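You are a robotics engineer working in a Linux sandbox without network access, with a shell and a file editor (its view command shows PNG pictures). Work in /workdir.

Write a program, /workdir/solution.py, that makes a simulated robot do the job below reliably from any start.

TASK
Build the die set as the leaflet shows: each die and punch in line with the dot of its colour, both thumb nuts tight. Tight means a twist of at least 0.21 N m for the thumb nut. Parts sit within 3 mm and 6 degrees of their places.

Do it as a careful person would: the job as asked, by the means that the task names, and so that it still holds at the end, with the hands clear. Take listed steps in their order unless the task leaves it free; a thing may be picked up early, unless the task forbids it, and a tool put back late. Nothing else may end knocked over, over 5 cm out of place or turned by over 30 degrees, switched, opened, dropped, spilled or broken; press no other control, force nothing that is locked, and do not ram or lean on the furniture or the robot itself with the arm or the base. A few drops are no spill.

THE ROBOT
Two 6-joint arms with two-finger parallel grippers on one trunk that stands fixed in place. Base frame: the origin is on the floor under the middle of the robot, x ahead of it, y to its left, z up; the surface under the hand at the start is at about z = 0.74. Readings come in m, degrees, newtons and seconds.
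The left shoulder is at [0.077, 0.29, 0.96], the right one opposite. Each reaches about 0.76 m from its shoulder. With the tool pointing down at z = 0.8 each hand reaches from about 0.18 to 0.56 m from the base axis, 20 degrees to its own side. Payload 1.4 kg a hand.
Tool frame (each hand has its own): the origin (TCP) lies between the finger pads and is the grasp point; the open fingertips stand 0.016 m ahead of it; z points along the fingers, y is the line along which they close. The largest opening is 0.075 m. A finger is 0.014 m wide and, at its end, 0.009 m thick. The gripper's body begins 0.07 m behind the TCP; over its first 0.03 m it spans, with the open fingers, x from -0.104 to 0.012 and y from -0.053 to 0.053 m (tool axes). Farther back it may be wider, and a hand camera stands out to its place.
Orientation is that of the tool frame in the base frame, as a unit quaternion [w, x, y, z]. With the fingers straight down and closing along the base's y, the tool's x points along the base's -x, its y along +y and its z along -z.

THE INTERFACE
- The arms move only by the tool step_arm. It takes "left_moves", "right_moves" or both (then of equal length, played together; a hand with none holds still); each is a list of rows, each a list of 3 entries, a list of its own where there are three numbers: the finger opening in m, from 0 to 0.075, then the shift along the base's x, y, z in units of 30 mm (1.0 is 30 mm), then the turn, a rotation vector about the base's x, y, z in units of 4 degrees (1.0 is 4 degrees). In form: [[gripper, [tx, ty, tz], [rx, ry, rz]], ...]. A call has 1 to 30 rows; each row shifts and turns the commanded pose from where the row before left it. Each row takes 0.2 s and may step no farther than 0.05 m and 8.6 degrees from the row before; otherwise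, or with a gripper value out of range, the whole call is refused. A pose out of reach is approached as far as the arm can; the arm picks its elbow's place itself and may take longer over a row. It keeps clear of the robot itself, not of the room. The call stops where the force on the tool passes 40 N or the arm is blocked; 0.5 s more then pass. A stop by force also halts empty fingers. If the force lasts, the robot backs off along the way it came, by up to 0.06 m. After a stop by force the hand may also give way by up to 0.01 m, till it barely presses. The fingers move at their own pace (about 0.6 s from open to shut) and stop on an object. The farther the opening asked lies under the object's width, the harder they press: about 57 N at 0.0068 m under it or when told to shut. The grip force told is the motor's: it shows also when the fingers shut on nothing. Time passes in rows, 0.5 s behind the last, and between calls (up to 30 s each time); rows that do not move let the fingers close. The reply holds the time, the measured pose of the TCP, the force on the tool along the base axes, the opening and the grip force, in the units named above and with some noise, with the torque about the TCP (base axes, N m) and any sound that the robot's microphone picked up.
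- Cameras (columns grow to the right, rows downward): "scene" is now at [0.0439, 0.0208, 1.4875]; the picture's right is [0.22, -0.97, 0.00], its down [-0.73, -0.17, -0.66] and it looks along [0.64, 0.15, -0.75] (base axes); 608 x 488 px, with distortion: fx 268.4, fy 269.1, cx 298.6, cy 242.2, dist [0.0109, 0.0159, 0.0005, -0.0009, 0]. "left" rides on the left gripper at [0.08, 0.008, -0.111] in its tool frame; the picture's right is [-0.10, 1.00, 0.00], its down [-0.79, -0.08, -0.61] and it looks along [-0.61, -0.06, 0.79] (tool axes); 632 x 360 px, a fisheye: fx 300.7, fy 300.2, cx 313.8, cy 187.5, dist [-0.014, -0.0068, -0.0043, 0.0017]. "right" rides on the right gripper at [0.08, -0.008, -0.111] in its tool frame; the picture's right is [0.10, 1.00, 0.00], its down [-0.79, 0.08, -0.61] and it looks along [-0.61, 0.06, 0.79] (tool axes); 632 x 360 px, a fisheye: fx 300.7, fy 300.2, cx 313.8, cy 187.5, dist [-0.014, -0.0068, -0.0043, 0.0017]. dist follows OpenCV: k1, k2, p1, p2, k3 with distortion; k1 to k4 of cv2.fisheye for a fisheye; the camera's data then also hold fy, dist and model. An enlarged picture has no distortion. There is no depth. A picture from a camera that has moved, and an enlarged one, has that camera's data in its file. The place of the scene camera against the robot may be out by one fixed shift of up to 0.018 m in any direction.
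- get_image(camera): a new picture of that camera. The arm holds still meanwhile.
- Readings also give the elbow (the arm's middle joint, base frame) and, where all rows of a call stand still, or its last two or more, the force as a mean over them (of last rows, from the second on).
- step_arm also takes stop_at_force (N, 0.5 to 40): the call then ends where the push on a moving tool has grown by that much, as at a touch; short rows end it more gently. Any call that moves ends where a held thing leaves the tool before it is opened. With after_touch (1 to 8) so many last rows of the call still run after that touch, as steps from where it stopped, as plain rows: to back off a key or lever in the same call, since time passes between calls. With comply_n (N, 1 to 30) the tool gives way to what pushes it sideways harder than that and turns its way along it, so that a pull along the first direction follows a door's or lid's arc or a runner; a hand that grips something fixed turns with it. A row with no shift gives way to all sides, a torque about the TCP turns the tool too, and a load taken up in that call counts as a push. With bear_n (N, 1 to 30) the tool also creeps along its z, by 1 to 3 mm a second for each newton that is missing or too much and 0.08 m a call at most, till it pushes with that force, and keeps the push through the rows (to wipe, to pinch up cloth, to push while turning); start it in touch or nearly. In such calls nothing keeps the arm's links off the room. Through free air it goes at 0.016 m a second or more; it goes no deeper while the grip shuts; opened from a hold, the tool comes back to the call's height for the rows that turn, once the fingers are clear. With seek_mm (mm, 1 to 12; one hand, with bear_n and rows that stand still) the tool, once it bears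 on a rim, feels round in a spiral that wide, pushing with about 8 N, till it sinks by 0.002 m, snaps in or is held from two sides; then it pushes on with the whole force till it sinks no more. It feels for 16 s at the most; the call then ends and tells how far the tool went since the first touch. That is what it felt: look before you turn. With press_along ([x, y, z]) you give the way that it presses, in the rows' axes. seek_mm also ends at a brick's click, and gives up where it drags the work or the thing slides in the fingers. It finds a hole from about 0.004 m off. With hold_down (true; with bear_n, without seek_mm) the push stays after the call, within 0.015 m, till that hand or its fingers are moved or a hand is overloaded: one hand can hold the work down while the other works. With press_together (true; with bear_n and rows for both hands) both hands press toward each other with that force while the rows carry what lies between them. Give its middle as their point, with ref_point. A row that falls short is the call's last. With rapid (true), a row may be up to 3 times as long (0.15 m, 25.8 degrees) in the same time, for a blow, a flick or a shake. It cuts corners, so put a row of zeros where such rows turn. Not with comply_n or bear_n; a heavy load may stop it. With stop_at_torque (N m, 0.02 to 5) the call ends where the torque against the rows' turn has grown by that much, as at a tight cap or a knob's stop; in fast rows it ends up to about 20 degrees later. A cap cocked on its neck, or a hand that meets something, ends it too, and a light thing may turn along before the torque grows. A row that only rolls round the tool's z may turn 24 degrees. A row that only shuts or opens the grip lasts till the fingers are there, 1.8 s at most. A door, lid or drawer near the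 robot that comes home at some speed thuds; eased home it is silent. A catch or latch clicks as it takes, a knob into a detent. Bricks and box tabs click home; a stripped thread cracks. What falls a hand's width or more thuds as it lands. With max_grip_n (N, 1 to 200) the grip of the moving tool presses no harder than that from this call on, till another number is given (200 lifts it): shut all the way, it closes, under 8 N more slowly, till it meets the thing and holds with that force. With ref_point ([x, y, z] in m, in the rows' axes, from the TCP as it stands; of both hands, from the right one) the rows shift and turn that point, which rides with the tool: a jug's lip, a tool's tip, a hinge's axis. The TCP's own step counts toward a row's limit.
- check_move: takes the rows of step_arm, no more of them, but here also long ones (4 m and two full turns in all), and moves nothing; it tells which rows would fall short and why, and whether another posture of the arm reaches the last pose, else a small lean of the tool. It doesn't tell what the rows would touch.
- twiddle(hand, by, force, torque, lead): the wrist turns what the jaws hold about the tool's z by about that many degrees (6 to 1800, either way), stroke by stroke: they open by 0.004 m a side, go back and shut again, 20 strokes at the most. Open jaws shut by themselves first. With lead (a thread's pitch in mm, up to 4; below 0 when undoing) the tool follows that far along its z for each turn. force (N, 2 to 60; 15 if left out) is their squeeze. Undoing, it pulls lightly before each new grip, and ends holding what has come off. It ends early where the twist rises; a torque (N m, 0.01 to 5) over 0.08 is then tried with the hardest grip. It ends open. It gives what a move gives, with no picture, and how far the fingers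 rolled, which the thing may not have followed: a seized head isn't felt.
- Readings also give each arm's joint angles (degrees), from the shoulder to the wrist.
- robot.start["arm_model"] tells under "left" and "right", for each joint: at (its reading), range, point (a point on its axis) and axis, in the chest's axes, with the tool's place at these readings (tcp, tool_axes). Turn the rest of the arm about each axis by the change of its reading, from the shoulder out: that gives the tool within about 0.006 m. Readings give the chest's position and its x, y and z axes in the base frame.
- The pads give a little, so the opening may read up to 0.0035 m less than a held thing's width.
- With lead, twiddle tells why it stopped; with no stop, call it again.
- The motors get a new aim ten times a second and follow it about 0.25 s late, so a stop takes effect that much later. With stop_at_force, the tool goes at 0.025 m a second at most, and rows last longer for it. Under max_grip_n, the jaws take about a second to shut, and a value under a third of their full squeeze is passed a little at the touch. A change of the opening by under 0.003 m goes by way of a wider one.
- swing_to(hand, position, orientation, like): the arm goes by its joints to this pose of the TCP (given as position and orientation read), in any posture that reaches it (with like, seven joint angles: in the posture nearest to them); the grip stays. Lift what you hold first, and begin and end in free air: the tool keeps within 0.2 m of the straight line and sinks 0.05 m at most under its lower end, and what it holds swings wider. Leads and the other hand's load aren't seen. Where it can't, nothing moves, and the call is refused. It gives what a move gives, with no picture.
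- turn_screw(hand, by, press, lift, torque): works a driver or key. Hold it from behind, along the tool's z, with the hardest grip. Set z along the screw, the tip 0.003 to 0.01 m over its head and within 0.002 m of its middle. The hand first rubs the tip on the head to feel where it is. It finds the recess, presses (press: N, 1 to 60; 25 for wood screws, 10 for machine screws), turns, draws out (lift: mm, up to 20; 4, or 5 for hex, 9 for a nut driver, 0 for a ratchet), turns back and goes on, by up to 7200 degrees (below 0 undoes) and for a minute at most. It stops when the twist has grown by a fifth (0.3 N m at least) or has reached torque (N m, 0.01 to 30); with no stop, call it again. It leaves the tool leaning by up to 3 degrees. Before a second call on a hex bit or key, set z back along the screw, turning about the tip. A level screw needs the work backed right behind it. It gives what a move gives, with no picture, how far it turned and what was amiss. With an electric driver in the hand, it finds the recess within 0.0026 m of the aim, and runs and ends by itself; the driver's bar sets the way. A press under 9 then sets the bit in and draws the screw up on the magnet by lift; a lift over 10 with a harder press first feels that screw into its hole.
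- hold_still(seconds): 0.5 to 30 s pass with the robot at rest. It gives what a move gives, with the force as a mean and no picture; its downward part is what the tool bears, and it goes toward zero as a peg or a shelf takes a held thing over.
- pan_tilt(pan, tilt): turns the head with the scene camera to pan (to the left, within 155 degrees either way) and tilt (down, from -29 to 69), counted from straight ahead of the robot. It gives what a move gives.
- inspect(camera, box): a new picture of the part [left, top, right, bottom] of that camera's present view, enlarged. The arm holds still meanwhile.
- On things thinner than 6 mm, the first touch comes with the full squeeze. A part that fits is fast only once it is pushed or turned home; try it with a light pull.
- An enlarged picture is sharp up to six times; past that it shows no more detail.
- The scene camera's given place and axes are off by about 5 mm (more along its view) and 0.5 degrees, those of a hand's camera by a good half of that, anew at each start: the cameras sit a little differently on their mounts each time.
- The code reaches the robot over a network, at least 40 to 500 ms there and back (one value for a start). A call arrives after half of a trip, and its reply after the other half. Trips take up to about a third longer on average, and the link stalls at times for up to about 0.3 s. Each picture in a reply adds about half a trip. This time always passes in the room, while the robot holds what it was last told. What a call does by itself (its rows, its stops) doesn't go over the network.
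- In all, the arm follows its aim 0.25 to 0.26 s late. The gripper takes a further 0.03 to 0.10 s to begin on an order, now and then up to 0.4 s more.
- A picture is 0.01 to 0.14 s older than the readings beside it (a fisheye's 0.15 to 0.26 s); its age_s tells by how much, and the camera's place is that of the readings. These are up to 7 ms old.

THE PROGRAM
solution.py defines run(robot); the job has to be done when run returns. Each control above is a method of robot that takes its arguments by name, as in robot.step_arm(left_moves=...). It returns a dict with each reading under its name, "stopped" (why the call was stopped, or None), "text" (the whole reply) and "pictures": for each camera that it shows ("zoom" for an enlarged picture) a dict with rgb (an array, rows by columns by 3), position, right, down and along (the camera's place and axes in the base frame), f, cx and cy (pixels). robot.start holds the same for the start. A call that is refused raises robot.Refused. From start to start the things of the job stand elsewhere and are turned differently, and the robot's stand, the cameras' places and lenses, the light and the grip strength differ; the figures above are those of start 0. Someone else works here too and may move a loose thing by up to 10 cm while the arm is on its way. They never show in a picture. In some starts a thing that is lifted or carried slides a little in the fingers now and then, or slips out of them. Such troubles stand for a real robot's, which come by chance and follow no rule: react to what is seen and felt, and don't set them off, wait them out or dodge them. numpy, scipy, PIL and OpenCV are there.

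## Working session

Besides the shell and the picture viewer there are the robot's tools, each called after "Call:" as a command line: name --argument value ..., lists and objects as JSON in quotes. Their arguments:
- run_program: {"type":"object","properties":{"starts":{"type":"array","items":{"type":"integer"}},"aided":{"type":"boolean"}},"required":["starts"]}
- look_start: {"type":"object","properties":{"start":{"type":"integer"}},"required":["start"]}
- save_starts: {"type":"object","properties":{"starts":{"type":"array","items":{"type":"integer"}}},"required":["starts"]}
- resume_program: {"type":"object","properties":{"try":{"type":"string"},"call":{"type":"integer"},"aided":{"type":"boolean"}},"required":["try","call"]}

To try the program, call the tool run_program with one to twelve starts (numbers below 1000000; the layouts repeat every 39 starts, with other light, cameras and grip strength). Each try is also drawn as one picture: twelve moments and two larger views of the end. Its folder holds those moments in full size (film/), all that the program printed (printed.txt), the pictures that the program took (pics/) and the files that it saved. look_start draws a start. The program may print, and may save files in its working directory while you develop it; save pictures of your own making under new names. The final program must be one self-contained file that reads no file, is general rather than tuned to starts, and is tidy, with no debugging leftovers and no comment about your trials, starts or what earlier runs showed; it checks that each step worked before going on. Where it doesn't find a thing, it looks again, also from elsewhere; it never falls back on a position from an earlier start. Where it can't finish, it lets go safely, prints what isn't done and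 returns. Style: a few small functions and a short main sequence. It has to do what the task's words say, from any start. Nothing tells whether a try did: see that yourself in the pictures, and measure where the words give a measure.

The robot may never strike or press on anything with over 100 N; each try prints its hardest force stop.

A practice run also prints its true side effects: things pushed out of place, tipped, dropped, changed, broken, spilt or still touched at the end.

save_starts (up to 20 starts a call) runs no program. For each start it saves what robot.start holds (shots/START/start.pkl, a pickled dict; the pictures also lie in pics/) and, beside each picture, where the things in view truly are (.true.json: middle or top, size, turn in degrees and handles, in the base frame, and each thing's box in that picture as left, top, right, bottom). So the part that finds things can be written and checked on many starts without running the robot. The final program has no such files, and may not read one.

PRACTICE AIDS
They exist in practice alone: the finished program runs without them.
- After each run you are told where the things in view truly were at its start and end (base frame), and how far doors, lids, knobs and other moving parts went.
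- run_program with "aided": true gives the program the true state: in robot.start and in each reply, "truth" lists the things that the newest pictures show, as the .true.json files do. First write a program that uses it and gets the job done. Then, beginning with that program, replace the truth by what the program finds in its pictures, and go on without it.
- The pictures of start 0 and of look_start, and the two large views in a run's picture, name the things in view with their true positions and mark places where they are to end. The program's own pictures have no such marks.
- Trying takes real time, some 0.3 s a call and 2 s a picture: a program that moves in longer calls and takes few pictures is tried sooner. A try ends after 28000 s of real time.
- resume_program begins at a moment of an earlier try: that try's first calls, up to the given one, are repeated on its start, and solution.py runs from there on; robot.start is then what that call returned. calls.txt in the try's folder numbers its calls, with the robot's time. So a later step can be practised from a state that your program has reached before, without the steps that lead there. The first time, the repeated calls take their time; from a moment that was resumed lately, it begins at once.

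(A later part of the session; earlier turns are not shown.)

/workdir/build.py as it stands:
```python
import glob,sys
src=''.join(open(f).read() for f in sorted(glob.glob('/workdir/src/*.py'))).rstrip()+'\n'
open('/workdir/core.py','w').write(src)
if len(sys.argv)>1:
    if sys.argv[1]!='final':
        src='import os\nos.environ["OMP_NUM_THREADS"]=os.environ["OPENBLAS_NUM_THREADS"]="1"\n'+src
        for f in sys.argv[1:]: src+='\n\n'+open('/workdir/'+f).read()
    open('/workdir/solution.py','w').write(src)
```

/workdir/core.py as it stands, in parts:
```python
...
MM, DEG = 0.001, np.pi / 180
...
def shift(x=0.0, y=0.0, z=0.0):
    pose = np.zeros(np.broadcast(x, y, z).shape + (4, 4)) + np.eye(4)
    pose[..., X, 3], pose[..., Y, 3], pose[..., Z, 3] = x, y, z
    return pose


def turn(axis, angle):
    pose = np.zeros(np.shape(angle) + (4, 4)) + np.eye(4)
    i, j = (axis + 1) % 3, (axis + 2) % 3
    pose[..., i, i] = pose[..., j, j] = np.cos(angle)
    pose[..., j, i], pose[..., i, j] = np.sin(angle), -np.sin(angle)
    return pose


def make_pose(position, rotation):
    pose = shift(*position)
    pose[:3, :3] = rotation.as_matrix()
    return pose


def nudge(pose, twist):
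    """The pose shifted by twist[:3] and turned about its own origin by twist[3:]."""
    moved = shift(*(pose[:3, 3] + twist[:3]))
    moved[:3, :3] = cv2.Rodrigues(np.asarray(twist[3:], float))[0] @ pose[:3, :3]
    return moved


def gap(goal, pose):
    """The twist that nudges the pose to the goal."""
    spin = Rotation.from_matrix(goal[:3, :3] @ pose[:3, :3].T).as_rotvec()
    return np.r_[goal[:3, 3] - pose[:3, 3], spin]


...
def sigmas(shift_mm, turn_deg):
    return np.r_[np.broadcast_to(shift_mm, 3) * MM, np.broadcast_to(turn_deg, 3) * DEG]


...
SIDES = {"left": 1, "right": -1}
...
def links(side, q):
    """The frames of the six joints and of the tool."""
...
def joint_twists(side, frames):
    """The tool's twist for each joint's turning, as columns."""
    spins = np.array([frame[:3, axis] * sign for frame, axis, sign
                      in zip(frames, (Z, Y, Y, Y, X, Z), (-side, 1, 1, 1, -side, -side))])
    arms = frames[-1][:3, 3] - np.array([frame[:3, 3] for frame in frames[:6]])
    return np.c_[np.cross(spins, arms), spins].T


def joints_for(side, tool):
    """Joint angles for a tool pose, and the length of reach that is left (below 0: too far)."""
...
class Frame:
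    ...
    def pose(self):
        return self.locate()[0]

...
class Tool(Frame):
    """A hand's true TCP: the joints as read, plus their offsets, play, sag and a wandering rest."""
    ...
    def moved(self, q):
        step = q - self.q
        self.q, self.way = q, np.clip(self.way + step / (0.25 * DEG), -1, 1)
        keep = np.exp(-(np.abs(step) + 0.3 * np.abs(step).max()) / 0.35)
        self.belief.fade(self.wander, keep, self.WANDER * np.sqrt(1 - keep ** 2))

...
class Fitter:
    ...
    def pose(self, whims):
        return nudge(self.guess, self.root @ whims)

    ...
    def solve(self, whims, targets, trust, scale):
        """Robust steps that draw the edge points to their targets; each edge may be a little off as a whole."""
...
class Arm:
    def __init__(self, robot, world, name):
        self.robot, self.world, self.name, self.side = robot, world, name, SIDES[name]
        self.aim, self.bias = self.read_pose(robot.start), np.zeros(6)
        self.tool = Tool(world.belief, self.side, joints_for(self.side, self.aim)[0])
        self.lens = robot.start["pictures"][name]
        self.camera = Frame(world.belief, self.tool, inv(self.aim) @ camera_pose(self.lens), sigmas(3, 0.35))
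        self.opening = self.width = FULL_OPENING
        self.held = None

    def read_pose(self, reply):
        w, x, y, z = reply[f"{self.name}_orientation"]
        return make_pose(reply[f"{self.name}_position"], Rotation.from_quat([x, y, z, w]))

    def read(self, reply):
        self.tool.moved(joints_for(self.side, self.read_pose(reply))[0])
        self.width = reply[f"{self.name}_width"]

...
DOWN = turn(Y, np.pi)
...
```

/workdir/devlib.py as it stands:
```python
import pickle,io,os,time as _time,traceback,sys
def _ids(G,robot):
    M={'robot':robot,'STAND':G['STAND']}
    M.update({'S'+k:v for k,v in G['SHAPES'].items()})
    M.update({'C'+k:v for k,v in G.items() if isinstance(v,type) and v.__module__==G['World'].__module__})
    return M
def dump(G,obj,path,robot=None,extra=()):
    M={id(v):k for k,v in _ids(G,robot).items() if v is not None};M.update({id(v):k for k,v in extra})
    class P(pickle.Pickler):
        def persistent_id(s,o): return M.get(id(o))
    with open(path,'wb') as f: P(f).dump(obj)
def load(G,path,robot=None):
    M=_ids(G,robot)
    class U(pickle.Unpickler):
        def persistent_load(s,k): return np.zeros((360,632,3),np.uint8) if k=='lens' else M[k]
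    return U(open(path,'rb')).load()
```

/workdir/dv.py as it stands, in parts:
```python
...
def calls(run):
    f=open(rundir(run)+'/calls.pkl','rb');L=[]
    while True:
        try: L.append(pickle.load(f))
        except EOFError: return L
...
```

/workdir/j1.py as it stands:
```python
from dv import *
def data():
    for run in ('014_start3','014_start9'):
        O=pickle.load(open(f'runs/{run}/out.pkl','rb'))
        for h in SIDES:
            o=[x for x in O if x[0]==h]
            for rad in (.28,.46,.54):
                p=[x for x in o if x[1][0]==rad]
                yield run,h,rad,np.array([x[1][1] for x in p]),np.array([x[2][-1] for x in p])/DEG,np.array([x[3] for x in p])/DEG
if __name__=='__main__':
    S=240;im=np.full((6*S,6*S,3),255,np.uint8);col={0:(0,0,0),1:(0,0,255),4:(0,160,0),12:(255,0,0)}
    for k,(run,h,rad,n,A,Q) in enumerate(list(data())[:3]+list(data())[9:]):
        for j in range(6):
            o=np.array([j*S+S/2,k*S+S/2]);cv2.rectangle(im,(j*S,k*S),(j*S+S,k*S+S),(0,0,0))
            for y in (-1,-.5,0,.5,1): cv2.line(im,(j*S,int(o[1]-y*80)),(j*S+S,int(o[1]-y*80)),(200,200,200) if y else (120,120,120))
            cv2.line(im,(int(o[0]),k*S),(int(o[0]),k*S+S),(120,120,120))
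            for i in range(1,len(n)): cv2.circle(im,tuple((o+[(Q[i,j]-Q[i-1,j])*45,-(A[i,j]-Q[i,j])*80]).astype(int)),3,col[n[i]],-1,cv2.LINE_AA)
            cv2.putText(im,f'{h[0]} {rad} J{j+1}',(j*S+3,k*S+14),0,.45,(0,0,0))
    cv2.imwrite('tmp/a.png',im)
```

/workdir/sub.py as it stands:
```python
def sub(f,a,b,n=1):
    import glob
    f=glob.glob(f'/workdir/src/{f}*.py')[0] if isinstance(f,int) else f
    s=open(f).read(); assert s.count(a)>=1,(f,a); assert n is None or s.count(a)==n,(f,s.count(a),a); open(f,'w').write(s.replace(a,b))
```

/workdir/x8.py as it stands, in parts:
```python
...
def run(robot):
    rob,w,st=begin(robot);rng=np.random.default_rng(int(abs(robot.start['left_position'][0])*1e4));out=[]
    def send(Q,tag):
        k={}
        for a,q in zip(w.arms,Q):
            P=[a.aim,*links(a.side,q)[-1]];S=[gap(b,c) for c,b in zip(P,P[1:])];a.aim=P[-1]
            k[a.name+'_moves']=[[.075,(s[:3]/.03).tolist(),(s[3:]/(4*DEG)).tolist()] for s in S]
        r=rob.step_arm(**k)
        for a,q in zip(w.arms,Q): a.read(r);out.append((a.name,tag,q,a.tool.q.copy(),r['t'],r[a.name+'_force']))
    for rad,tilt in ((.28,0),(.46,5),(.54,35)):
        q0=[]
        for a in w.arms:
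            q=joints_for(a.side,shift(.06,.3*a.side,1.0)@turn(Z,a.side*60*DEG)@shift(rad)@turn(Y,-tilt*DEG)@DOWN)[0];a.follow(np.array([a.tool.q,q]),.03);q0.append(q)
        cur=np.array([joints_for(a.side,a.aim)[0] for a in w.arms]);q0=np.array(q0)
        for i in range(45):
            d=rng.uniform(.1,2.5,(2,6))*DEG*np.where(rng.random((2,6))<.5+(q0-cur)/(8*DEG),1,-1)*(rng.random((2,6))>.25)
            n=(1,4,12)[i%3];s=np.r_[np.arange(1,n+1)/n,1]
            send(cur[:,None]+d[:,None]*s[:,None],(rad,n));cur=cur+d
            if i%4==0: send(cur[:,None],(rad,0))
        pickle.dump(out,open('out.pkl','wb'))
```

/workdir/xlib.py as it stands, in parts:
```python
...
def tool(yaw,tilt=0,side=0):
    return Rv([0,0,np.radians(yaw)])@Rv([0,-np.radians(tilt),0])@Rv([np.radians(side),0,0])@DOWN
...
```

View /workdir/tmp/a.png

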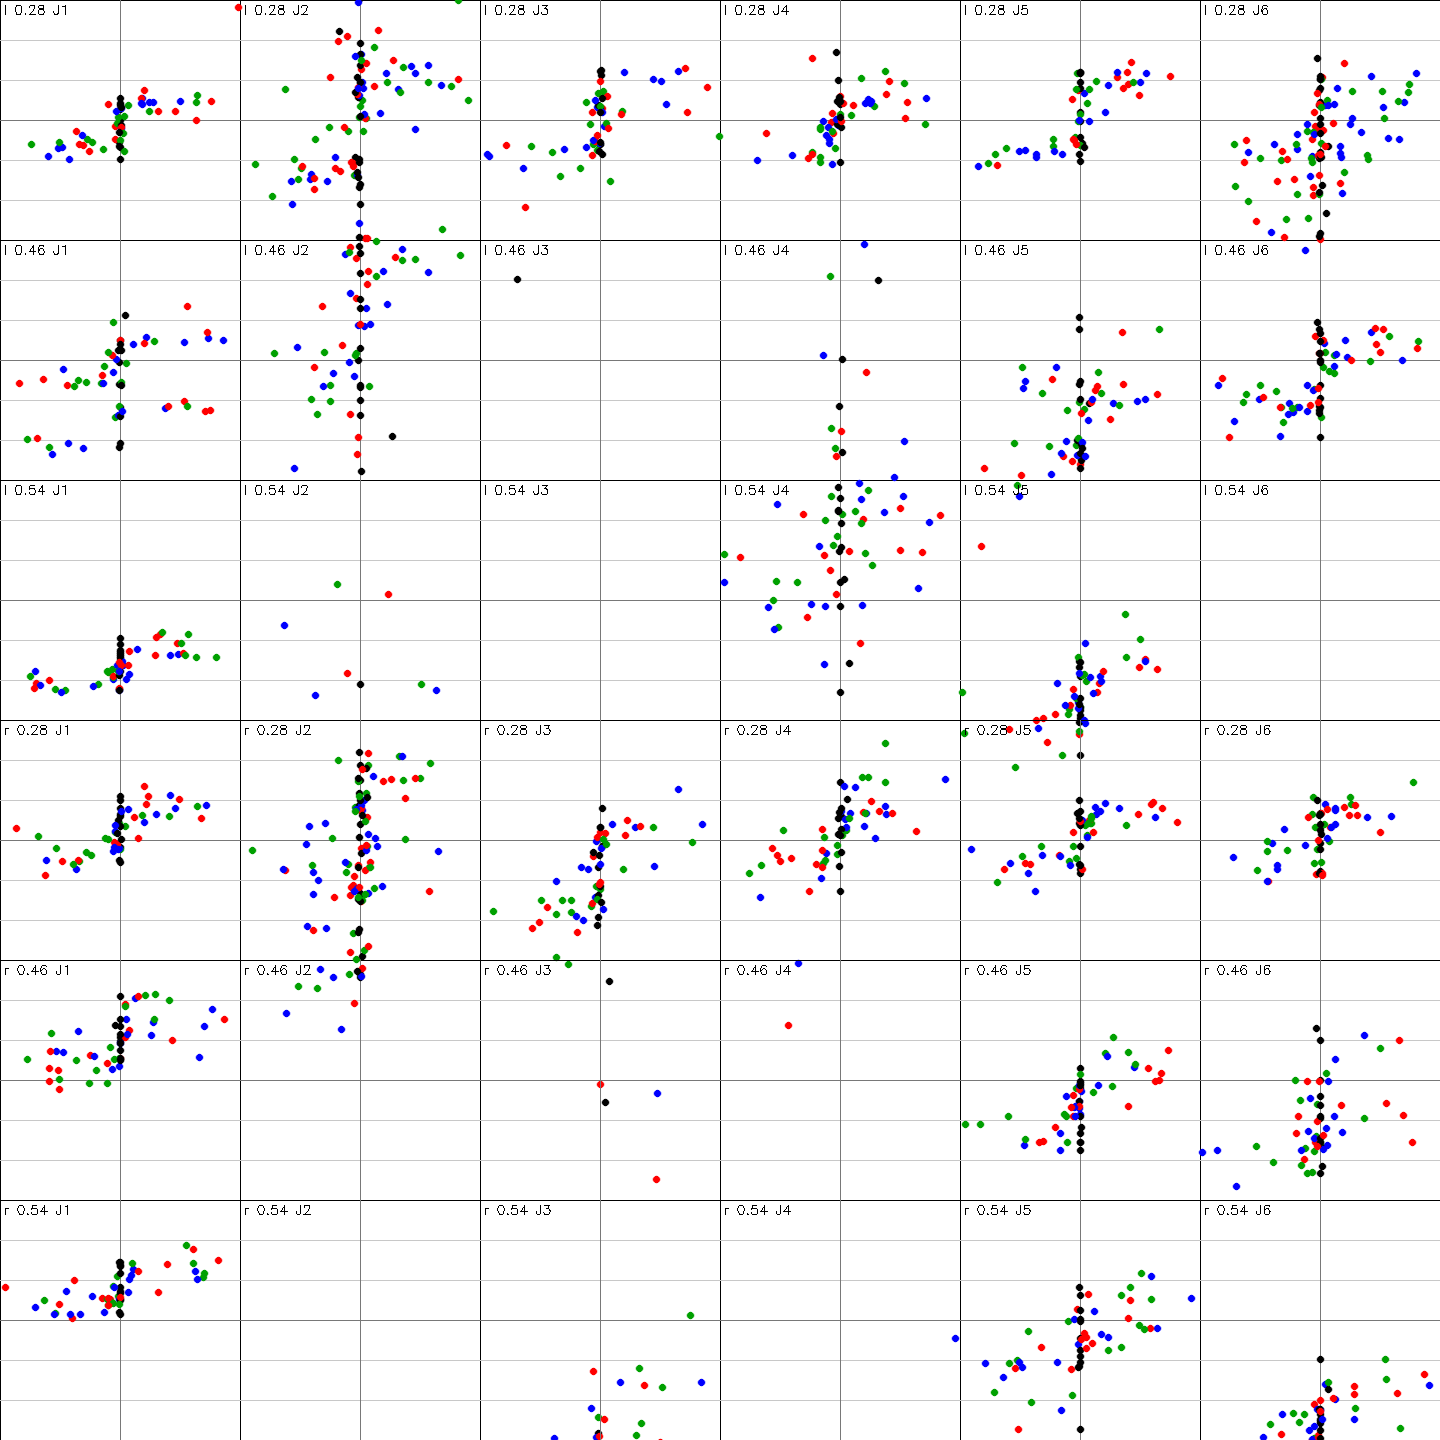

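```bash
cd /workdir && cat > j2.py <<'E'
from j1 import *
np.set_printoptions(precision=2)
import collections
c=collections.Counter()
for n,name,k,r in calls('014_start3'):
    for l in r['text'].split('\n'):
        if not l.startswith(('left_','right_','chest','head','t:')) and 'joints allow' not in l: c[l[:200]]+=1
print(c.most_common(8))
D=list(data())
for run,h,rad,n,A,Q in (D[0],D[1]):
    print(run,h,rad,A[0])
    for i in range(1,24): print(f'{n[i]:2d}',' | '.join(f'{A[i,j]-A[i-1,j]:5.2f} {Q[i,j]-Q[i-1,j]:5.2f} {A[i,j]-Q[i,j]:5.2f}' for j in range(6)))
E
python3 j2.py
```

```text
[('left hand out of reach, approached as far as the arm can: row 1 (row 1: joint 4 at its end (1 is at the shoulder); short by 0.009 m and 4.0 degrees)', 1), ('right hand out of reach, approached as far as the arm can: row 1 (row 1: joint 4 at its end (1 is at the shoulder); short by 0.009 m and 2.0 degrees)', 1), ('right hand out of reach, approached as far as the arm can: row 3 (row 3: joint 4 at its end (1 is at the shoulder); short by 0.004 m and 1.0 degrees)', 1), ('left hand out of reach, approached as far as the arm can: row 7 (row 7: joint 4 at its end (1 is at the shoulder); short by 0.004 m and 0.0 degrees)', 1), ('right hand out of reach, approached as far as the arm can: row 1 (row 1: joint 4 at its end (1 is at the shoulder); short by 0.008 m and 3.0 degrees)', 1)]
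014_start3 left 0.28 [-59.39   9.78  86.82  82.    89.87   1.75]
 0  0.00  0.00  0.13 |  0.00  0.00 -0.81 |  0.00  0.00 -0.31 |  0.00  0.00  0.19 |  0.00  0.00 -0.52 |  0.00  0.00  0.51
 4 -2.41 -1.97 -0.31 | -1.10 -1.30 -0.61 |  0.75  0.09  0.35 | -1.21 -0.61 -0.40 | -1.80 -1.88 -0.43 | -1.86 -0.85 -0.50
12  1.19  0.66  0.22 |  2.41  1.14  0.66 |  1.32  1.48  0.20 |  0.00 -0.38 -0.02 | -2.41 -2.26 -0.58 |  0.80  0.12  0.18
 1  1.13  1.24  0.11 |  0.00  0.04  0.63 |  0.26  0.17  0.29 | -0.29 -0.15 -0.17 |  0.31  0.05 -0.32 | -0.33 -0.04 -0.12
 4 -1.01 -0.62 -0.28 | -0.32  0.06  0.25 |  0.00 -0.04  0.33 |  2.06  1.44  0.46 |  0.00 -0.11 -0.22 | -1.70 -1.33 -0.49
 0  0.00 -0.01 -0.28 |  0.00 -0.03  0.28 |  0.00  0.06  0.27 |  0.00 -0.03  0.49 |  0.00  0.00 -0.22 |  0.00 -0.01 -0.48
12  1.85  1.34  0.24 |  0.00 -0.02  0.30 | -0.23  0.11 -0.08 | -1.22 -0.18 -0.55 |  0.64  0.09  0.33 | -0.21 -0.51 -0.18
 1 -1.38 -0.82 -0.32 | -1.45 -0.54 -0.61 |  0.00 -0.17  0.09 | -0.62 -0.70 -0.48 |  0.00 -0.04  0.37 |  0.00 -0.10 -0.08
 4  1.08  0.65  0.11 |  0.80  0.02  0.17 |  0.00  0.14 -0.05 | -2.41 -2.68 -0.21 |  0.00  0.17  0.20 |  1.16  0.73  0.35
12 -1.74 -1.28 -0.35 |  2.03  1.51  0.69 |  2.40  1.74  0.61 |  0.98  0.57  0.21 |  0.00  0.22 -0.01 |  1.75  1.89  0.22
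 0  0.00  0.00 -0.35 |  0.00  0.00  0.69 |  0.00  0.00  0.61 |  0.00  0.00  0.21 |  0.00  0.00 -0.01 |  0.00  0.00  0.22
 1  0.00 -0.11 -0.24 |  2.01  2.19  0.51 | -0.53  0.19 -0.11 |  1.38  1.11  0.48 |  1.53  1.07  0.45 | -0.63 -0.17 -0.24
 4  0.00  0.02 -0.25 | -0.35  0.15  0.02 | -0.94 -0.44 -0.60 | -1.38 -0.44 -0.47 |  0.40  0.37  0.48 |  0.00  0.04 -0.29
12  1.02  0.49  0.27 |  1.80  1.24  0.58 | -2.31 -2.45 -0.46 |  0.00 -0.23 -0.24 | -2.07 -1.21 -0.38 | -0.35 -0.18 -0.46
 1  1.43  1.70 -0.00 | -2.43 -1.28 -0.58 |  0.66  0.06  0.14 |  0.71  0.29  0.18 |  0.00 -0.13 -0.25 |  0.70  0.29 -0.05
 0  0.00  0.00 -0.01 |  0.00 -0.10 -0.47 |  0.00  0.01  0.14 |  0.00 -0.06  0.24 |  0.00  0.05 -0.30 |  0.00  0.01 -0.06
 4  0.00 -0.04  0.03 | -2.40 -2.32 -0.56 | -0.22 -0.31  0.22 |  1.61  1.90 -0.05 |  0.00  0.01 -0.31 |  2.50  1.99  0.45
12  0.00 -0.08  0.11 | -1.73 -1.52 -0.77 | -0.86 -0.29 -0.35 |  0.93  0.63  0.26 |  2.37  1.48  0.58 |  2.29  2.15  0.58
 1  0.80  0.54  0.36 |  1.51  0.33  0.41 | -2.06 -2.09 -0.32 | -0.48 -0.19 -0.03 |  0.78  0.83  0.53 |  0.00  0.05  0.54
 4  0.00  0.18  0.18 |  0.66  0.61  0.46 |  0.00 -0.01 -0.31 | -0.95 -0.44 -0.53 |  0.00 -0.05  0.58 |  0.00  0.02  0.51
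 0  0.00  0.00  0.18 |  0.00  0.00  0.46 |  0.00  0.00 -0.31 |  0.00  0.00 -0.53 |  0.00  0.00  0.58 |  0.00  0.00  0.51
12  0.00  0.04  0.15 |  0.00  0.08  0.39 |  0.00 -0.01 -0.30 |  0.00 -0.23 -0.30 | -2.02 -0.96 -0.47 |  0.00  0.31  0.20
 1  2.12  2.04  0.23 |  1.10  0.75  0.74 | -2.46 -1.66 -1.10 |  0.60  0.00  0.29 | -1.92 -1.83 -0.56 | -2.42 -1.68 -0.54
014_start3 left 0.46 [-59.19  56.63  14.76  87.7   92.14   1.98]
 0  0.00  0.04  0.12 |  0.00  0.72 -0.96 |  0.00 -1.83  1.00 |  0.00  0.85  1.00 |  0.00 -0.01  0.54 |  0.00 -0.06  0.47
 4 -0.84 -0.42 -0.30 |  1.06 -1.94  2.04 |  2.49  5.90 -2.42 |  1.98 -2.18  5.16 | -1.78 -0.82 -0.41 |  1.38  1.56  0.30
12  0.00 -0.14 -0.16 |  2.14  0.59  3.59 | -0.72  4.41 -7.54 |  0.67  0.28  5.55 | -1.18 -1.25 -0.35 |  0.00  0.09  0.21
 1 -2.37 -2.23 -0.30 | -1.87 -2.69  4.41 | -1.44  1.27 -10.24 |  0.00  0.41  5.14 | -0.51 -0.62 -0.25 |  0.00 -0.09  0.30
 4  0.39  0.14 -0.04 |  1.25  2.42  3.25 |  1.98 -0.71 -7.56 |  0.00  0.17  4.97 |  2.39  1.77  0.38 | -1.75 -0.86 -0.59
 0  0.00 -0.01 -0.03 |  0.00 -0.09  3.34 |  0.00  0.21 -7.76 |  0.00 -0.11  5.08 |  0.00 -0.00  0.38 |  0.00 -0.01 -0.58
12  0.88  0.58  0.28 |  2.06  2.84  2.56 |  0.00 -3.64 -4.13 |  0.00 -0.88  5.97 | -0.99 -0.52 -0.09 |  0.00 -0.27 -0.31
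 1  0.47  0.54  0.21 |  0.00 -0.34  2.91 |  0.00  4.19 -8.32 |  1.83  1.08  6.72 |  1.38  0.94  0.35 | -2.09 -2.17 -0.23
 4  0.78  0.76  0.23 | -0.67 -0.67  2.91 | -0.94 -2.38 -6.89 |  0.00  0.39  6.32 | -1.71 -1.27 -0.09 | -1.83 -1.63 -0.43
12  2.33  2.31  0.25 |  1.44 -0.78  5.13 | -1.01  1.27 -9.17 |  1.94 -0.05  8.31 | -1.37 -1.20 -0.26 | -2.14 -2.25 -0.32
 0  0.00  0.00  0.25 |  0.00 -0.05  5.17 |  0.00  0.11 -9.29 |  0.00 -0.07  8.38 |  0.00  0.00 -0.26 |  0.00  0.00 -0.32
 1  0.00  0.00  0.25 |  0.00  0.00  5.17 |  0.23  0.00 -9.06 |  2.20  0.00 10.58 | -1.05  0.00 -1.31 |  1.83  0.00  1.51
 4 -1.42 -0.92 -0.26 | -0.68 -0.99  5.49 | -0.86  2.02 -11.94 |  0.61 -0.44 11.64 |  1.38  0.49 -0.41 |  0.00 -0.26  1.76
12  2.50  1.97  0.27 |  1.09 -1.07  7.65 |  0.00  3.11 -15.05 |  1.52  0.33 12.82 |  0.61  0.74 -0.54 |  0.81  0.50  2.08
 1 -1.75 -1.17 -0.32 | -0.26  0.01  7.38 |  0.00  0.76 -15.81 |  0.00  0.02 12.80 |  1.21  0.98 -0.30 | -1.32 -0.78  1.53
 0  0.00 -0.01 -0.31 |  0.00 -0.04  7.42 |  0.00  0.07 -15.88 |  0.00 -0.03 12.84 |  0.00 -0.00 -0.30 |  0.00 -0.01  1.54
 4 -1.03 -1.00 -0.34 | -0.13 -0.25  7.54 |  0.00  0.77 -16.65 |  0.00  0.34 12.49 | -0.22  0.09 -0.61 |  1.35  0.54  2.35
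12 -0.34 -0.38 -0.29 | -2.01 -2.78  8.30 | -2.37 -0.14 -18.88 |  1.71  0.19 14.01 | -2.42 -1.34 -1.70 | -1.31 -0.32  1.36
 1 -1.66 -1.70 -0.25 | -0.62 -1.08  8.76 |  0.41  0.61 -19.09 |  0.27  0.08 14.20 |  0.12 -0.37 -1.21 |  1.29  0.45  2.21
 4  0.00  0.03 -0.28 | -0.80 -1.09  9.05 |  0.51  1.39 -19.96 |  0.10  0.17 14.13 |  0.00 -0.00 -1.21 |  1.40  1.06  2.56
 0  0.00  0.03 -0.31 |  0.00 -0.30  9.36 |  0.00  0.51 -20.48 |  0.00 -0.37 14.50 |  0.00  0.04 -1.25 |  0.00  0.03  2.53
12  1.97  1.43  0.22 |  2.07  0.34 11.09 |  0.00  0.36 -20.84 |  1.21  0.28 15.43 |  0.00 -0.06 -1.20 |  1.76  1.53  2.76
 1 -0.81 -0.40 -0.19 | -0.73 -0.19 10.55 | -2.08 -0.44 -22.47 |  0.00  0.07 15.37 |  1.15  0.68 -0.74 | -0.75 -0.14  2.15
```

```bash
cd /workdir && cat > j3.py <<'E'
from dv import *
np.set_printoptions(precision=2)
O=pickle.load(open('runs/011_start9/out.pkl','rb'));q0=O[1][1]
E=[]
for tag,a,p,R,q,t in O:
    T=np.eye(4);T[:3,:3]=R;T[:3,3]=p
    g=gap(T,links(1,q)[-1]);E.append(np.r_[g[:3]/MM,g[3:]/DEG])
    if tag in('step0',): print(((a-q0)/DEG)[0].round(2),q/DEG,E[-1])
print(np.mean(E,0),np.std(E,0))
for run in ('014_start3','014_start9','012'):
  for h,s in SIDES.items():
    E=[]
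    for n,name,k,r in calls(run)[:55]:
        if h+'_position' in r:
            w,x,y,z=r[h+'_orientation'];T=make_pose(r[h+'_position'],Rotation.from_quat([x,y,z,w]));g=gap(T,links(s,np.delete(r[h+'_joint angles'],2)*DEG)[-1]);E.append(np.r_[g[:3]/MM,g[3:]/DEG])
    print(run,h,np.mean(E,0),np.std(E,0))
E
python3 j3.py; cat runs/012_start3/pics/036_zoom.json | cut -c1-700
```

```text
0.06 [18.1 20.  94.4 65.2 90.2  3.3] [-0.07  0.1   0.09 -0.01 -0.03 -0.02]
0.12 [18.1 20.  94.4 65.2 90.2  3.3] [-0.07  0.1   0.09 -0.01 -0.03 -0.02]
0.18 [18.1 20.  94.4 65.3 90.2  3.3] [ 0.23 -0.03  0.12 -0.04 -0.12 -0.02]
0.24 [18.1 20.  94.4 65.3 90.2  3.3] [ 0.23 -0.03  0.12 -0.04 -0.12 -0.02]
0.3 [18.2 20.  94.4 65.3 90.2  3.2] [-0.12  0.02  0.02 -0.03 -0.01  0.07]
0.36 [18.2 20.  94.3 65.3 90.2  3.2] [-0.49  0.18 -0.34  0.    0.09  0.07]
0.42 [18.2 20.  94.3 65.3 90.2  3.2] [-0.49  0.08 -0.34  0.    0.09 -0.06]
0.48 [18.2 20.  94.3 65.3 90.2  3.2] [-0.49  0.08 -0.34  0.    0.09 -0.06]
0.42 [18.2 20.  94.3 65.3 90.2  3.2] [-0.39  0.08 -0.24  0.    0.09 -0.06]
0.3 [18.2 20.  94.3 65.3 90.2  3.2] [-0.29  0.08 -0.24  0.    0.09 -0.06]
0.18 [18.2 20.1 94.3 65.3 90.2  3.2] [-0.23  0.05  0.27 -0.03 -0.01 -0.06]
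0.06 [18.1 20.1 94.3 65.4 90.2  3.1] [-0.02 -0.07 -0.2  -0.04  0.01 -0.06]
-0.06 [18.  20.1 94.3 65.2 90.2  3.1] [-0.3  -0.14  0.15 -0.01 -0.03  0.08]
-0.18 [17.9 20.1 94.3 65.3 90.2  3.1] [ 0.03 -0.19 -0.03 -0.03 -0.01 -0.02]
-0.3 [17.9 20.1 94.3 65.3 90.2  3.1] [-0.07  0.21  0.07 -0.03 -0.01 -0.02]
-0.42 [17.8 20.1 94.3 65.4 90.2  3.1] [-0.04 -0.14 -0.1   0.08  0.11 -0.  ]
-0.54 [17.8 20.1 94.3 65.4 90.2  3.1] [ 0.06 -0.14 -0.1  -0.04  0.01 -0.12]
-0.66 [17.8 20.1 94.3 65.4 90.2  3.2] [ 0.38 -0.07  0.1  -0.06 -0.1  -0.11]
-0.78 [17.6 20.1 94.3 65.4 90.2  3.1] [ 0.22 -0.39 -0.1  -0.06 -0.1   0.02]
-0.9 [17.5 20.1 94.3 65.4 90.2  3.1] [ 0.35 -0.01 -0.   -0.05  0.01  0.04]
-1.02 [17.4 20.1 94.3 65.4 90.2  3.1] [ 0.48 -0.04 -0.1   0.05 -0.12 -0.06]
-1.14 [17.3 20.1 94.3 65.3 90.2  3.1] [ 0.21  0.36 -0.03 -0.03 -0.01  0.06]
-1.26 [17.3 20.1 94.3 65.3 90.2  3.1] [ 0.21  0.36 -0.03 -0.03 -0.01  0.06]
[-0.01 -0.02 -0.02  0.    0.    0.01] [0.23 0.18 0.18 0.05 0.06 0.06]
014_start3 left [-0.02  0.01 -0.02 -0.01 -0.01 -0.01] [0.22 0.2  0.2  0.06 0.07 0.06]
014_start3 right [-0.02 -0.03 -0.03  0.02  0.01 -0.01] [0.22 0.24 0.24 0.06 0.06 0.07]
014_start9 left [-0.02  0.06 -0.03 -0.01  0.01 -0.  ] [0.23 0.17 0.18 0.07 0.05 0.07]
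014_start9 right [ 0.06 -0.   -0.01  0.01 -0.01 -0.01] [0.22 0.2  0.17 0.06 0.05 0.06]
012 left [ 0.11 -0.06  0.01 -0.03 -0.   -0.03] [0.14 0.15 0.23 0.07 0.05 0.05]
012 right [-0.12 -0.15 -0.01  0.    0.   -0.01] [0.22 0.18 0.18 0.06 0.05 0.06]
{"position": [0.288, -0.0203, 0.9391], "right": [0.9186, -0.3935, 0.0352], "down": [-0.3559, -0.7858, 0.5058], "along": [-0.1715, -0.4771, -0.862], "f": 875.4, "cx": 282.6, "cy": 501.6, "age_s": 0.157}
```

```bash
cd /workdir && python3 - <<'E'
from sub import sub
sub(60,'''        self.aim, self.bias = self.read_pose(robot.start), np.zeros(6)
        self.tool = Tool(world.belief, self.side, joints_for(self.side, self.aim)[0])''','''        self.aim, self.bias = self.read_pose(robot.start), np.zeros(6)
        self.tool = Tool(world.belief, self.side, self.read_joints(robot.start))''')
sub(60,'''    def read(self, reply):
        self.tool.moved(joints_for(self.side, self.read_pose(reply))[0])
''','''    def read_joints(self, reply):
        """The joint readings, made finer by the reading of the tool's pose."""
        q = np.delete(reply[f"{self.name}_joint angles"], 2) * DEG
        frames, weights = links(self.side, q), 0.03 * DEG / sigmas(0.05, 0.07)
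        twists = joint_twists(self.side, frames) * weights[:, None]
        rest = gap(self.read_pose(reply), frames[-1]) * weights
        return q + np.linalg.solve(twists.T @ twists + np.eye(6), twists.T @ rest)

    def read(self, reply):
        self.tool.moved(self.read_joints(reply))
''')
sub('x8.py',"((.28,0),(.46,5),(.54,35))","((.28,0),(.43,10),(.56,40))")
sub('x8.py',"shift(.06,.3*a.side,1.0)","shift(.06,.3*a.side,.88)")
sub('x8.py',"a.side*60*DEG","a.side*65*DEG")
sub('x8.py',"(q0-cur)/(8*DEG)","(q0-cur)/(5*DEG)")
sub('x8.py',"            if i%4==0: send(cur[:,None],(rad,0))\n","")
sub('j1.py',"(.28,.46,.54)","(.28,.43,.56)")
sub('j1.py',"('014_start3','014_start9')","('015_start3','015_start9')")
E
python3 build.py dev.py x8.py; python3 - <<'E'
from dv import *
for rad,tilt in ((.28,0),(.43,10),(.56,40)):
    q,r=joints_for(1,shift(.06,.3,.88)@turn(Z,65*DEG)@shift(rad)@turn(Y,-tilt*DEG)@DOWN);print(q/DEG,r)
E
```

```text
[-65.     15.391 110.311  54.299  90.      0.   ] 0.17252560467791606
[-65.     38.168  75.472  56.36   90.     -0.   ] 0.07301955903544893
[-65.     41.671  76.987  21.342  90.      0.   ] 0.07655740788739229
```

```bash
cd /workdir && sed -i 's/(.43,10),(.56,40)/(.47,10),(.61,40)/' x8.py && sed -i 's/(.28,.43,.56)/(.28,.47,.61)/' j1.py && python3 build.py dev.py x8.py
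```

```text
(no output)
```

Call:
run_program --starts '[3,9]' --aided true

```text
start 3: the program ran to its end; ended at 278 s after 141 calls; force stops 0; side effects: none; picture: runs/015_start3/film.png
truly, at the start (base frame, m): die set base middle [0.319, 0.273, 0.804], turned -65.0 degrees; green die middle [0.279, -0.067, 0.752], turned 142.0 degrees; green punch middle [0.39, -0.103, 0.777], turned -100.0 degrees; red die middle [0.353, -0.056, 0.798], turned -100.0 degrees; red punch middle [0.376, -0.182, 0.777], turned -100.0 degrees; yellow die middle [0.333, -0.174, 0.798], turned -100.0 degrees; yellow punch middle [0.396, -0.064, 0.777], turned -100.0 degrees; blue die middle [0.262, -0.213, 0.752], turned -152.0 degrees; blue punch middle [0.383, -0.142, 0.777], turned -100.0 degrees; black stripper plate middle [0.367, 0.618, 0.756], turned -96.0 degrees; silver punch plate middle [0.442, 0.611, 0.757], turned -96.0 degrees; orange top plate middle [0.258, 0.529, 0.752], turned 119.0 degrees; bronze spacer middle [0.275, -0.015, 0.748], turned 86.0 degrees; purple spring middle [0.284, 0.057, 0.756], turned -159.0 degrees; bronze spacer middle [0.258, -0.112, 0.748], turned 165.0 degrees; purple spring middle [0.344, 0.082, 0.756], turned 30.0 degrees
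truly, at the end (base frame, m): die set base middle [0.319, 0.273, 0.804], turned -65.0 degrees; green die middle [0.279, -0.067, 0.752], turned 142.0 degrees; green punch middle [0.39, -0.103, 0.777], turned -100.0 degrees; red die middle [0.353, -0.056, 0.798], turned -100.0 degrees; red punch middle [0.376, -0.182, 0.777], turned -100.0 degrees; yellow die middle [0.333, -0.174, 0.798], turned -100.0 degrees; yellow punch middle [0.396, -0.064, 0.777], turned -100.0 degrees; blue die middle [0.262, -0.213, 0.752], turned -152.0 degrees; blue punch middle [0.383, -0.142, 0.777], turned -100.0 degrees; black stripper plate middle [0.367, 0.618, 0.756], turned -96.0 degrees; silver punch plate middle [0.442, 0.611, 0.757], turned -96.0 degrees; orange top plate middle [0.258, 0.529, 0.752], turned 119.0 degrees; bronze spacer middle [0.275, -0.015, 0.748], turned 86.0 degrees; purple spring middle [0.284, 0.057, 0.756], turned -159.0 degrees; bronze spacer middle [0.258, -0.112, 0.748], turned 165.0 degrees; purple spring middle [0.344, 0.082, 0.756], turned 30.0 degrees
cpu 2

start 9: the program ran to its end; ended at 279 s after 141 calls; force stops 0; side effects: none; picture: runs/015_start9/film.png
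truly, at the start (base frame, m): die set base middle [0.388, 0.068, 0.804], turned -84.0 degrees; green die middle [0.311, -0.382, 0.752], turned 158.0 degrees; green punch middle [0.475, -0.188, 0.777], turned -91.0 degrees; red die middle [0.432, -0.147, 0.798], turned -91.0 degrees; red punch middle [0.474, -0.268, 0.777], turned -91.0 degrees; yellow die middle [0.43, -0.267, 0.798], turned -91.0 degrees; yellow punch middle [0.476, -0.148, 0.777], turned -91.0 degrees; blue die middle [0.352, -0.241, 0.752], turned -159.0 degrees; blue punch middle [0.474, -0.228, 0.777], turned -91.0 degrees; black stripper plate middle [0.468, 0.456, 0.756], turned -102.0 degrees; silver punch plate middle [0.542, 0.44, 0.757], turned -102.0 degrees; orange top plate middle [0.317, 0.265, 0.746], turned -107.0 degrees; bronze spacer middle [0.296, 0.116, 0.748], turned 34.0 degrees; purple spring middle [0.634, -0.305, 0.756], turned 144.0 degrees; bronze spacer middle [0.374, -0.078, 0.748], turned 132.0 degrees; purple spring middle [0.309, -0.245, 0.756], turned 19.0 degrees
truly, at the end (base frame, m): die set base middle [0.388, 0.068, 0.804], turned -84.0 degrees; green die middle [0.311, -0.382, 0.752], turned 158.0 degrees; green punch middle [0.475, -0.188, 0.777], turned -91.0 degrees; red die middle [0.432, -0.147, 0.798], turned -91.0 degrees; red punch middle [0.474, -0.268, 0.777], turned -91.0 degrees; yellow die middle [0.43, -0.267, 0.798], turned -91.0 degrees; yellow punch middle [0.476, -0.148, 0.777], turned -91.0 degrees; blue die middle [0.352, -0.241, 0.752], turned -159.0 degrees; blue punch middle [0.474, -0.228, 0.777], turned -91.0 degrees; black stripper plate middle [0.468, 0.456, 0.756], turned -102.0 degrees; silver punch plate middle [0.542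, 0.44, 0.757], turned -102.0 degrees; orange top plate middle [0.317, 0.265, 0.746], turned -107.0 degrees; bronze spacer middle [0.296, 0.116, 0.748], turned 34.0 degrees; purple spring middle [0.634, -0.305, 0.756], turned 144.0 degrees; bronze spacer middle [0.374, -0.078, 0.748], turned 132.0 degrees; purple spring middle [0.309, -0.245, 0.756], turned 19.0 degrees
cpu 2
```

```bash
cd /workdir && python3 j1.py; for s in 3 9; do grep -c . runs/015_start$s/dev.log; done; python3 - <<'E'
from dv import *
for run in ('015_start3','015_start9'):
  for n,name,k,r in calls(run):
    for l in r['text'].split('\n'):
        if not l.startswith(('left_','right_','chest','head','t:')) and 'joints allow' not in l: print(n,l[:200])
E
```

```text
0
0
```

View /workdir/tmp/a.png

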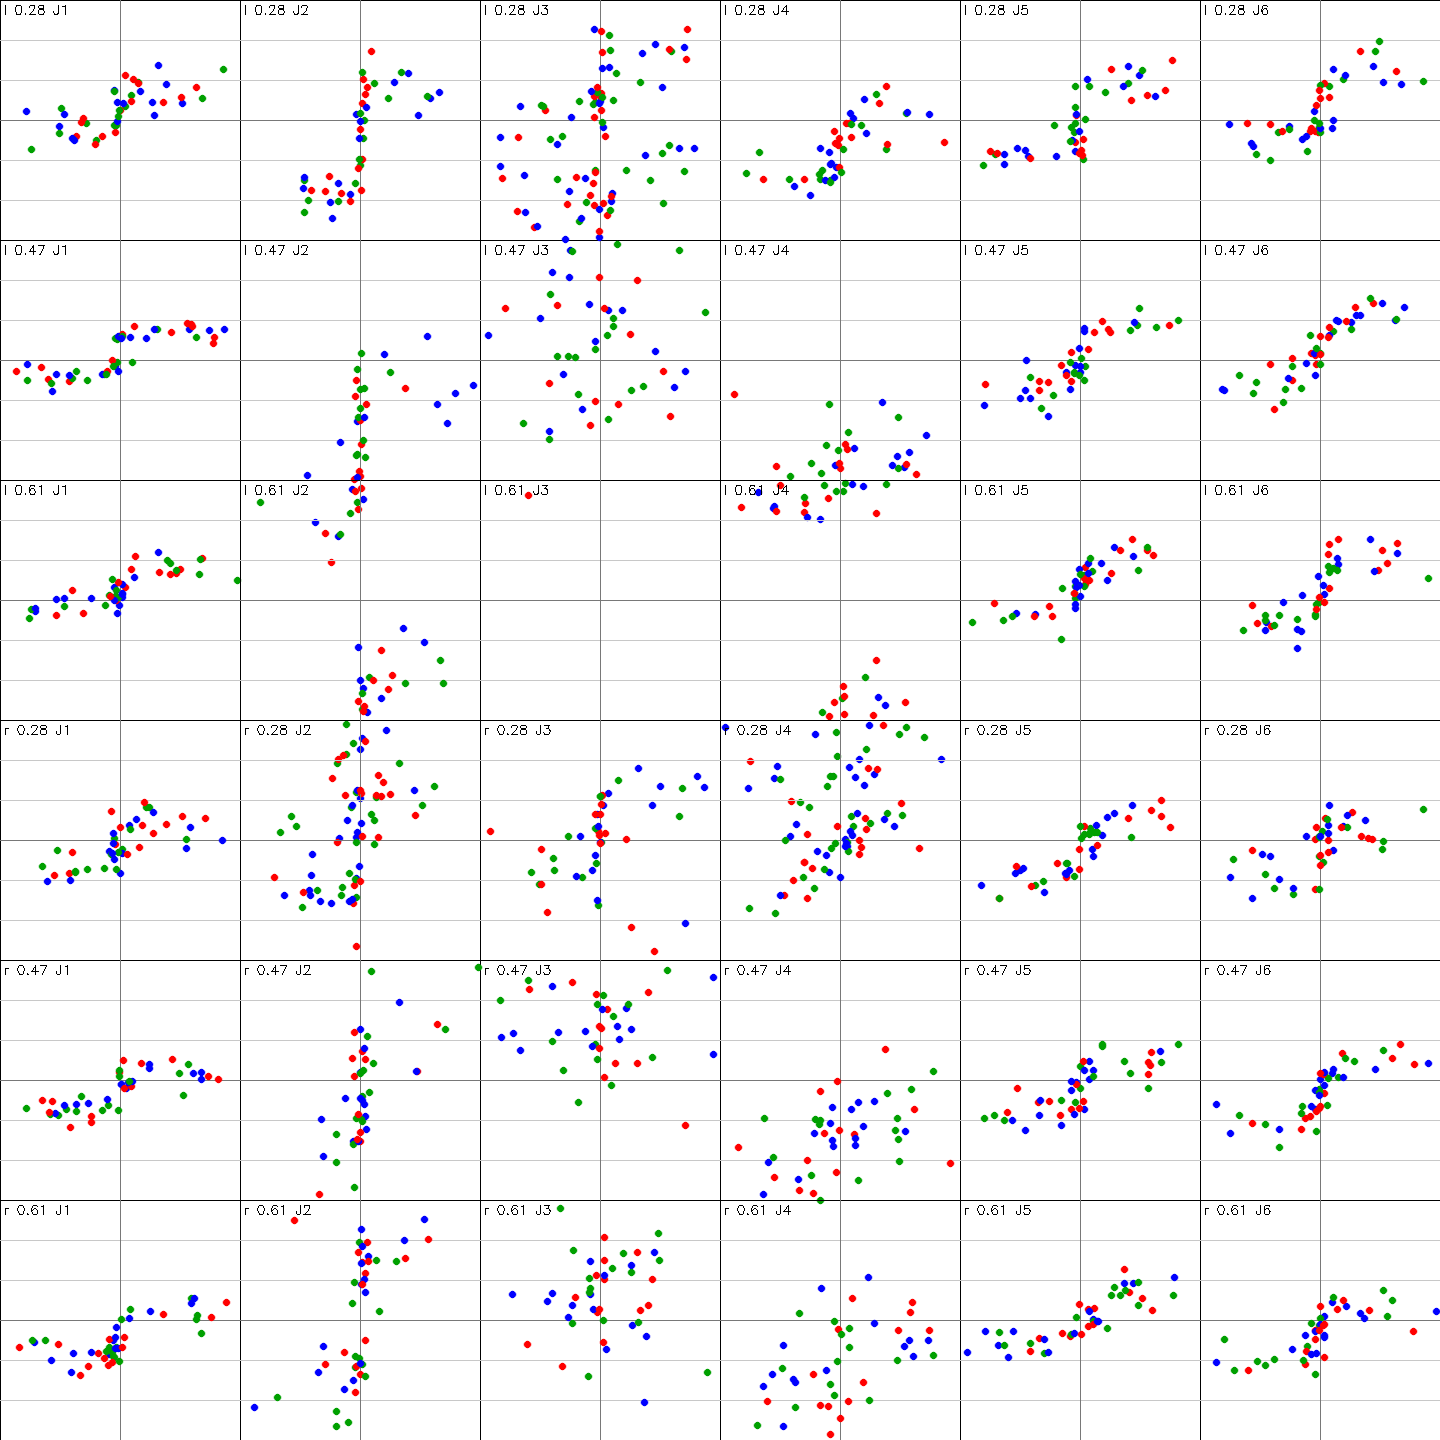

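```bash
cd /workdir && cat > j4.py <<'E'
from dv import *
import json
np.set_printoptions(precision=2)
def rnd(T,dp,dq):
    q=Rotation.from_matrix(T[:3,:3]).as_quat().round(dq);return make_pose(T[:3,3].round(dp),Rotation.from_quat(q))
class A(Arm):
    def __init__(s,h): s.name,s.side=h,SIDES[h]
def series(run,h,mode,dp,dq):
    a=A(h);st=pickle.load(open(f'shots/{run.split("start")[1]}/start.pkl','rb'));T=a.read_pose(st);out=[]
    for n,name,k,r in calls(run):
        if h+'_moves' in k:
            for g,t,rv in k[h+'_moves']:
                T=nudge(T,np.r_[np.array(t)*.03,np.array(rv)*4*DEG])
                if mode=='row': T=rnd(T,dp,dq)
            if mode=='call': T=rnd(T,dp,dq)
            out.append((joints_for(a.side,T)[0]/DEG,a.read_joints(r)/DEG,len(k[h+'_moves']),T,r))
    return out
def scatter(o):
    Aq=np.array([x[0] for x in o]);Q=np.array([x[1] for x in o]);d=np.diff(Q,axis=0);S=(Aq-Q)[1:];res=[]
    for j in range(6):
        e=[]
        for seg in (slice(1,45),slice(47,91),slice(93,137)):
            for sg in (1,-1):
                m=d[seg,j]*sg>.6
                if m.sum()>2: e+=list(S[seg,j][m]-S[seg,j][m].mean())
        res.append(np.std(e))
    return np.array(res)
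if __name__=='__main__':
  for mode,dp,dq in (('none',9,9),('call',4,3),('row',4,3),('call',3,3),('call',4,4),('row',4,4),('row',3,9),('call',3,9)):
    print(mode,dp,dq,*[scatter(series(run,h,mode,dp,dq)) for run in ('015_start3','015_start9') for h in SIDES])
E
python3 j4.py
```

```text
none 9 9 [0.12 0.26 0.52 0.31 0.13 0.15] [0.11 0.22 0.38 0.33 0.14 0.13] [0.11 0.28 0.47 0.31 0.15 0.17] [0.13 0.27 0.52 0.36 0.14 0.15]
call 4 3 [0.14 0.23 0.44 0.3  0.16 0.18] [0.12 0.24 0.41 0.33 0.14 0.15] [0.1  0.31 0.53 0.37 0.18 0.22] [0.14 0.36 0.69 0.38 0.21 0.16]
row 4 3 [0.14 1.14 1.91 2.01 0.42 0.34] [0.3  0.62 1.18 1.24 0.65 0.54] [0.28 0.67 1.45 1.08 0.64 0.32] [0.26 0.44 0.82 0.66 0.7  0.4 ]
call 3 3 [0.15 0.32 0.74 0.42 0.15 0.17] [0.12 0.32 0.65 0.44 0.14 0.18] [0.2  0.35 0.71 0.44 0.2  0.3 ] [0.15 0.34 0.66 0.45 0.2  0.23]
call 4 4 [0.13 0.25 0.5  0.3  0.13 0.16] [0.11 0.23 0.37 0.32 0.14 0.13] [0.1  0.28 0.47 0.32 0.15 0.16] [0.13 0.28 0.55 0.36 0.14 0.15]
row 4 4 [0.08 0.18 0.4  0.3  0.14 0.14] [0.1  0.21 0.27 0.27 0.14 0.13] [0.09 0.28 0.45 0.38 0.17 0.13] [0.13 0.24 0.47 0.35 0.16 0.16]
row 3 9 [0.61 1.47 3.85 2.15 0.23 0.57] [0.6  1.42 3.75 2.04 0.2  0.51] [1.04 1.81 3.97 1.94 0.47 0.89] [0.48 1.27 2.04 1.04 0.3  0.51]
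call 3 9 [0.13 0.34 0.84 0.48 0.14 0.18] [0.13 0.29 0.54 0.37 0.14 0.16] [0.21 0.33 0.65 0.38 0.16 0.24] [0.17 0.25 0.53 0.42 0.15 0.17]
```

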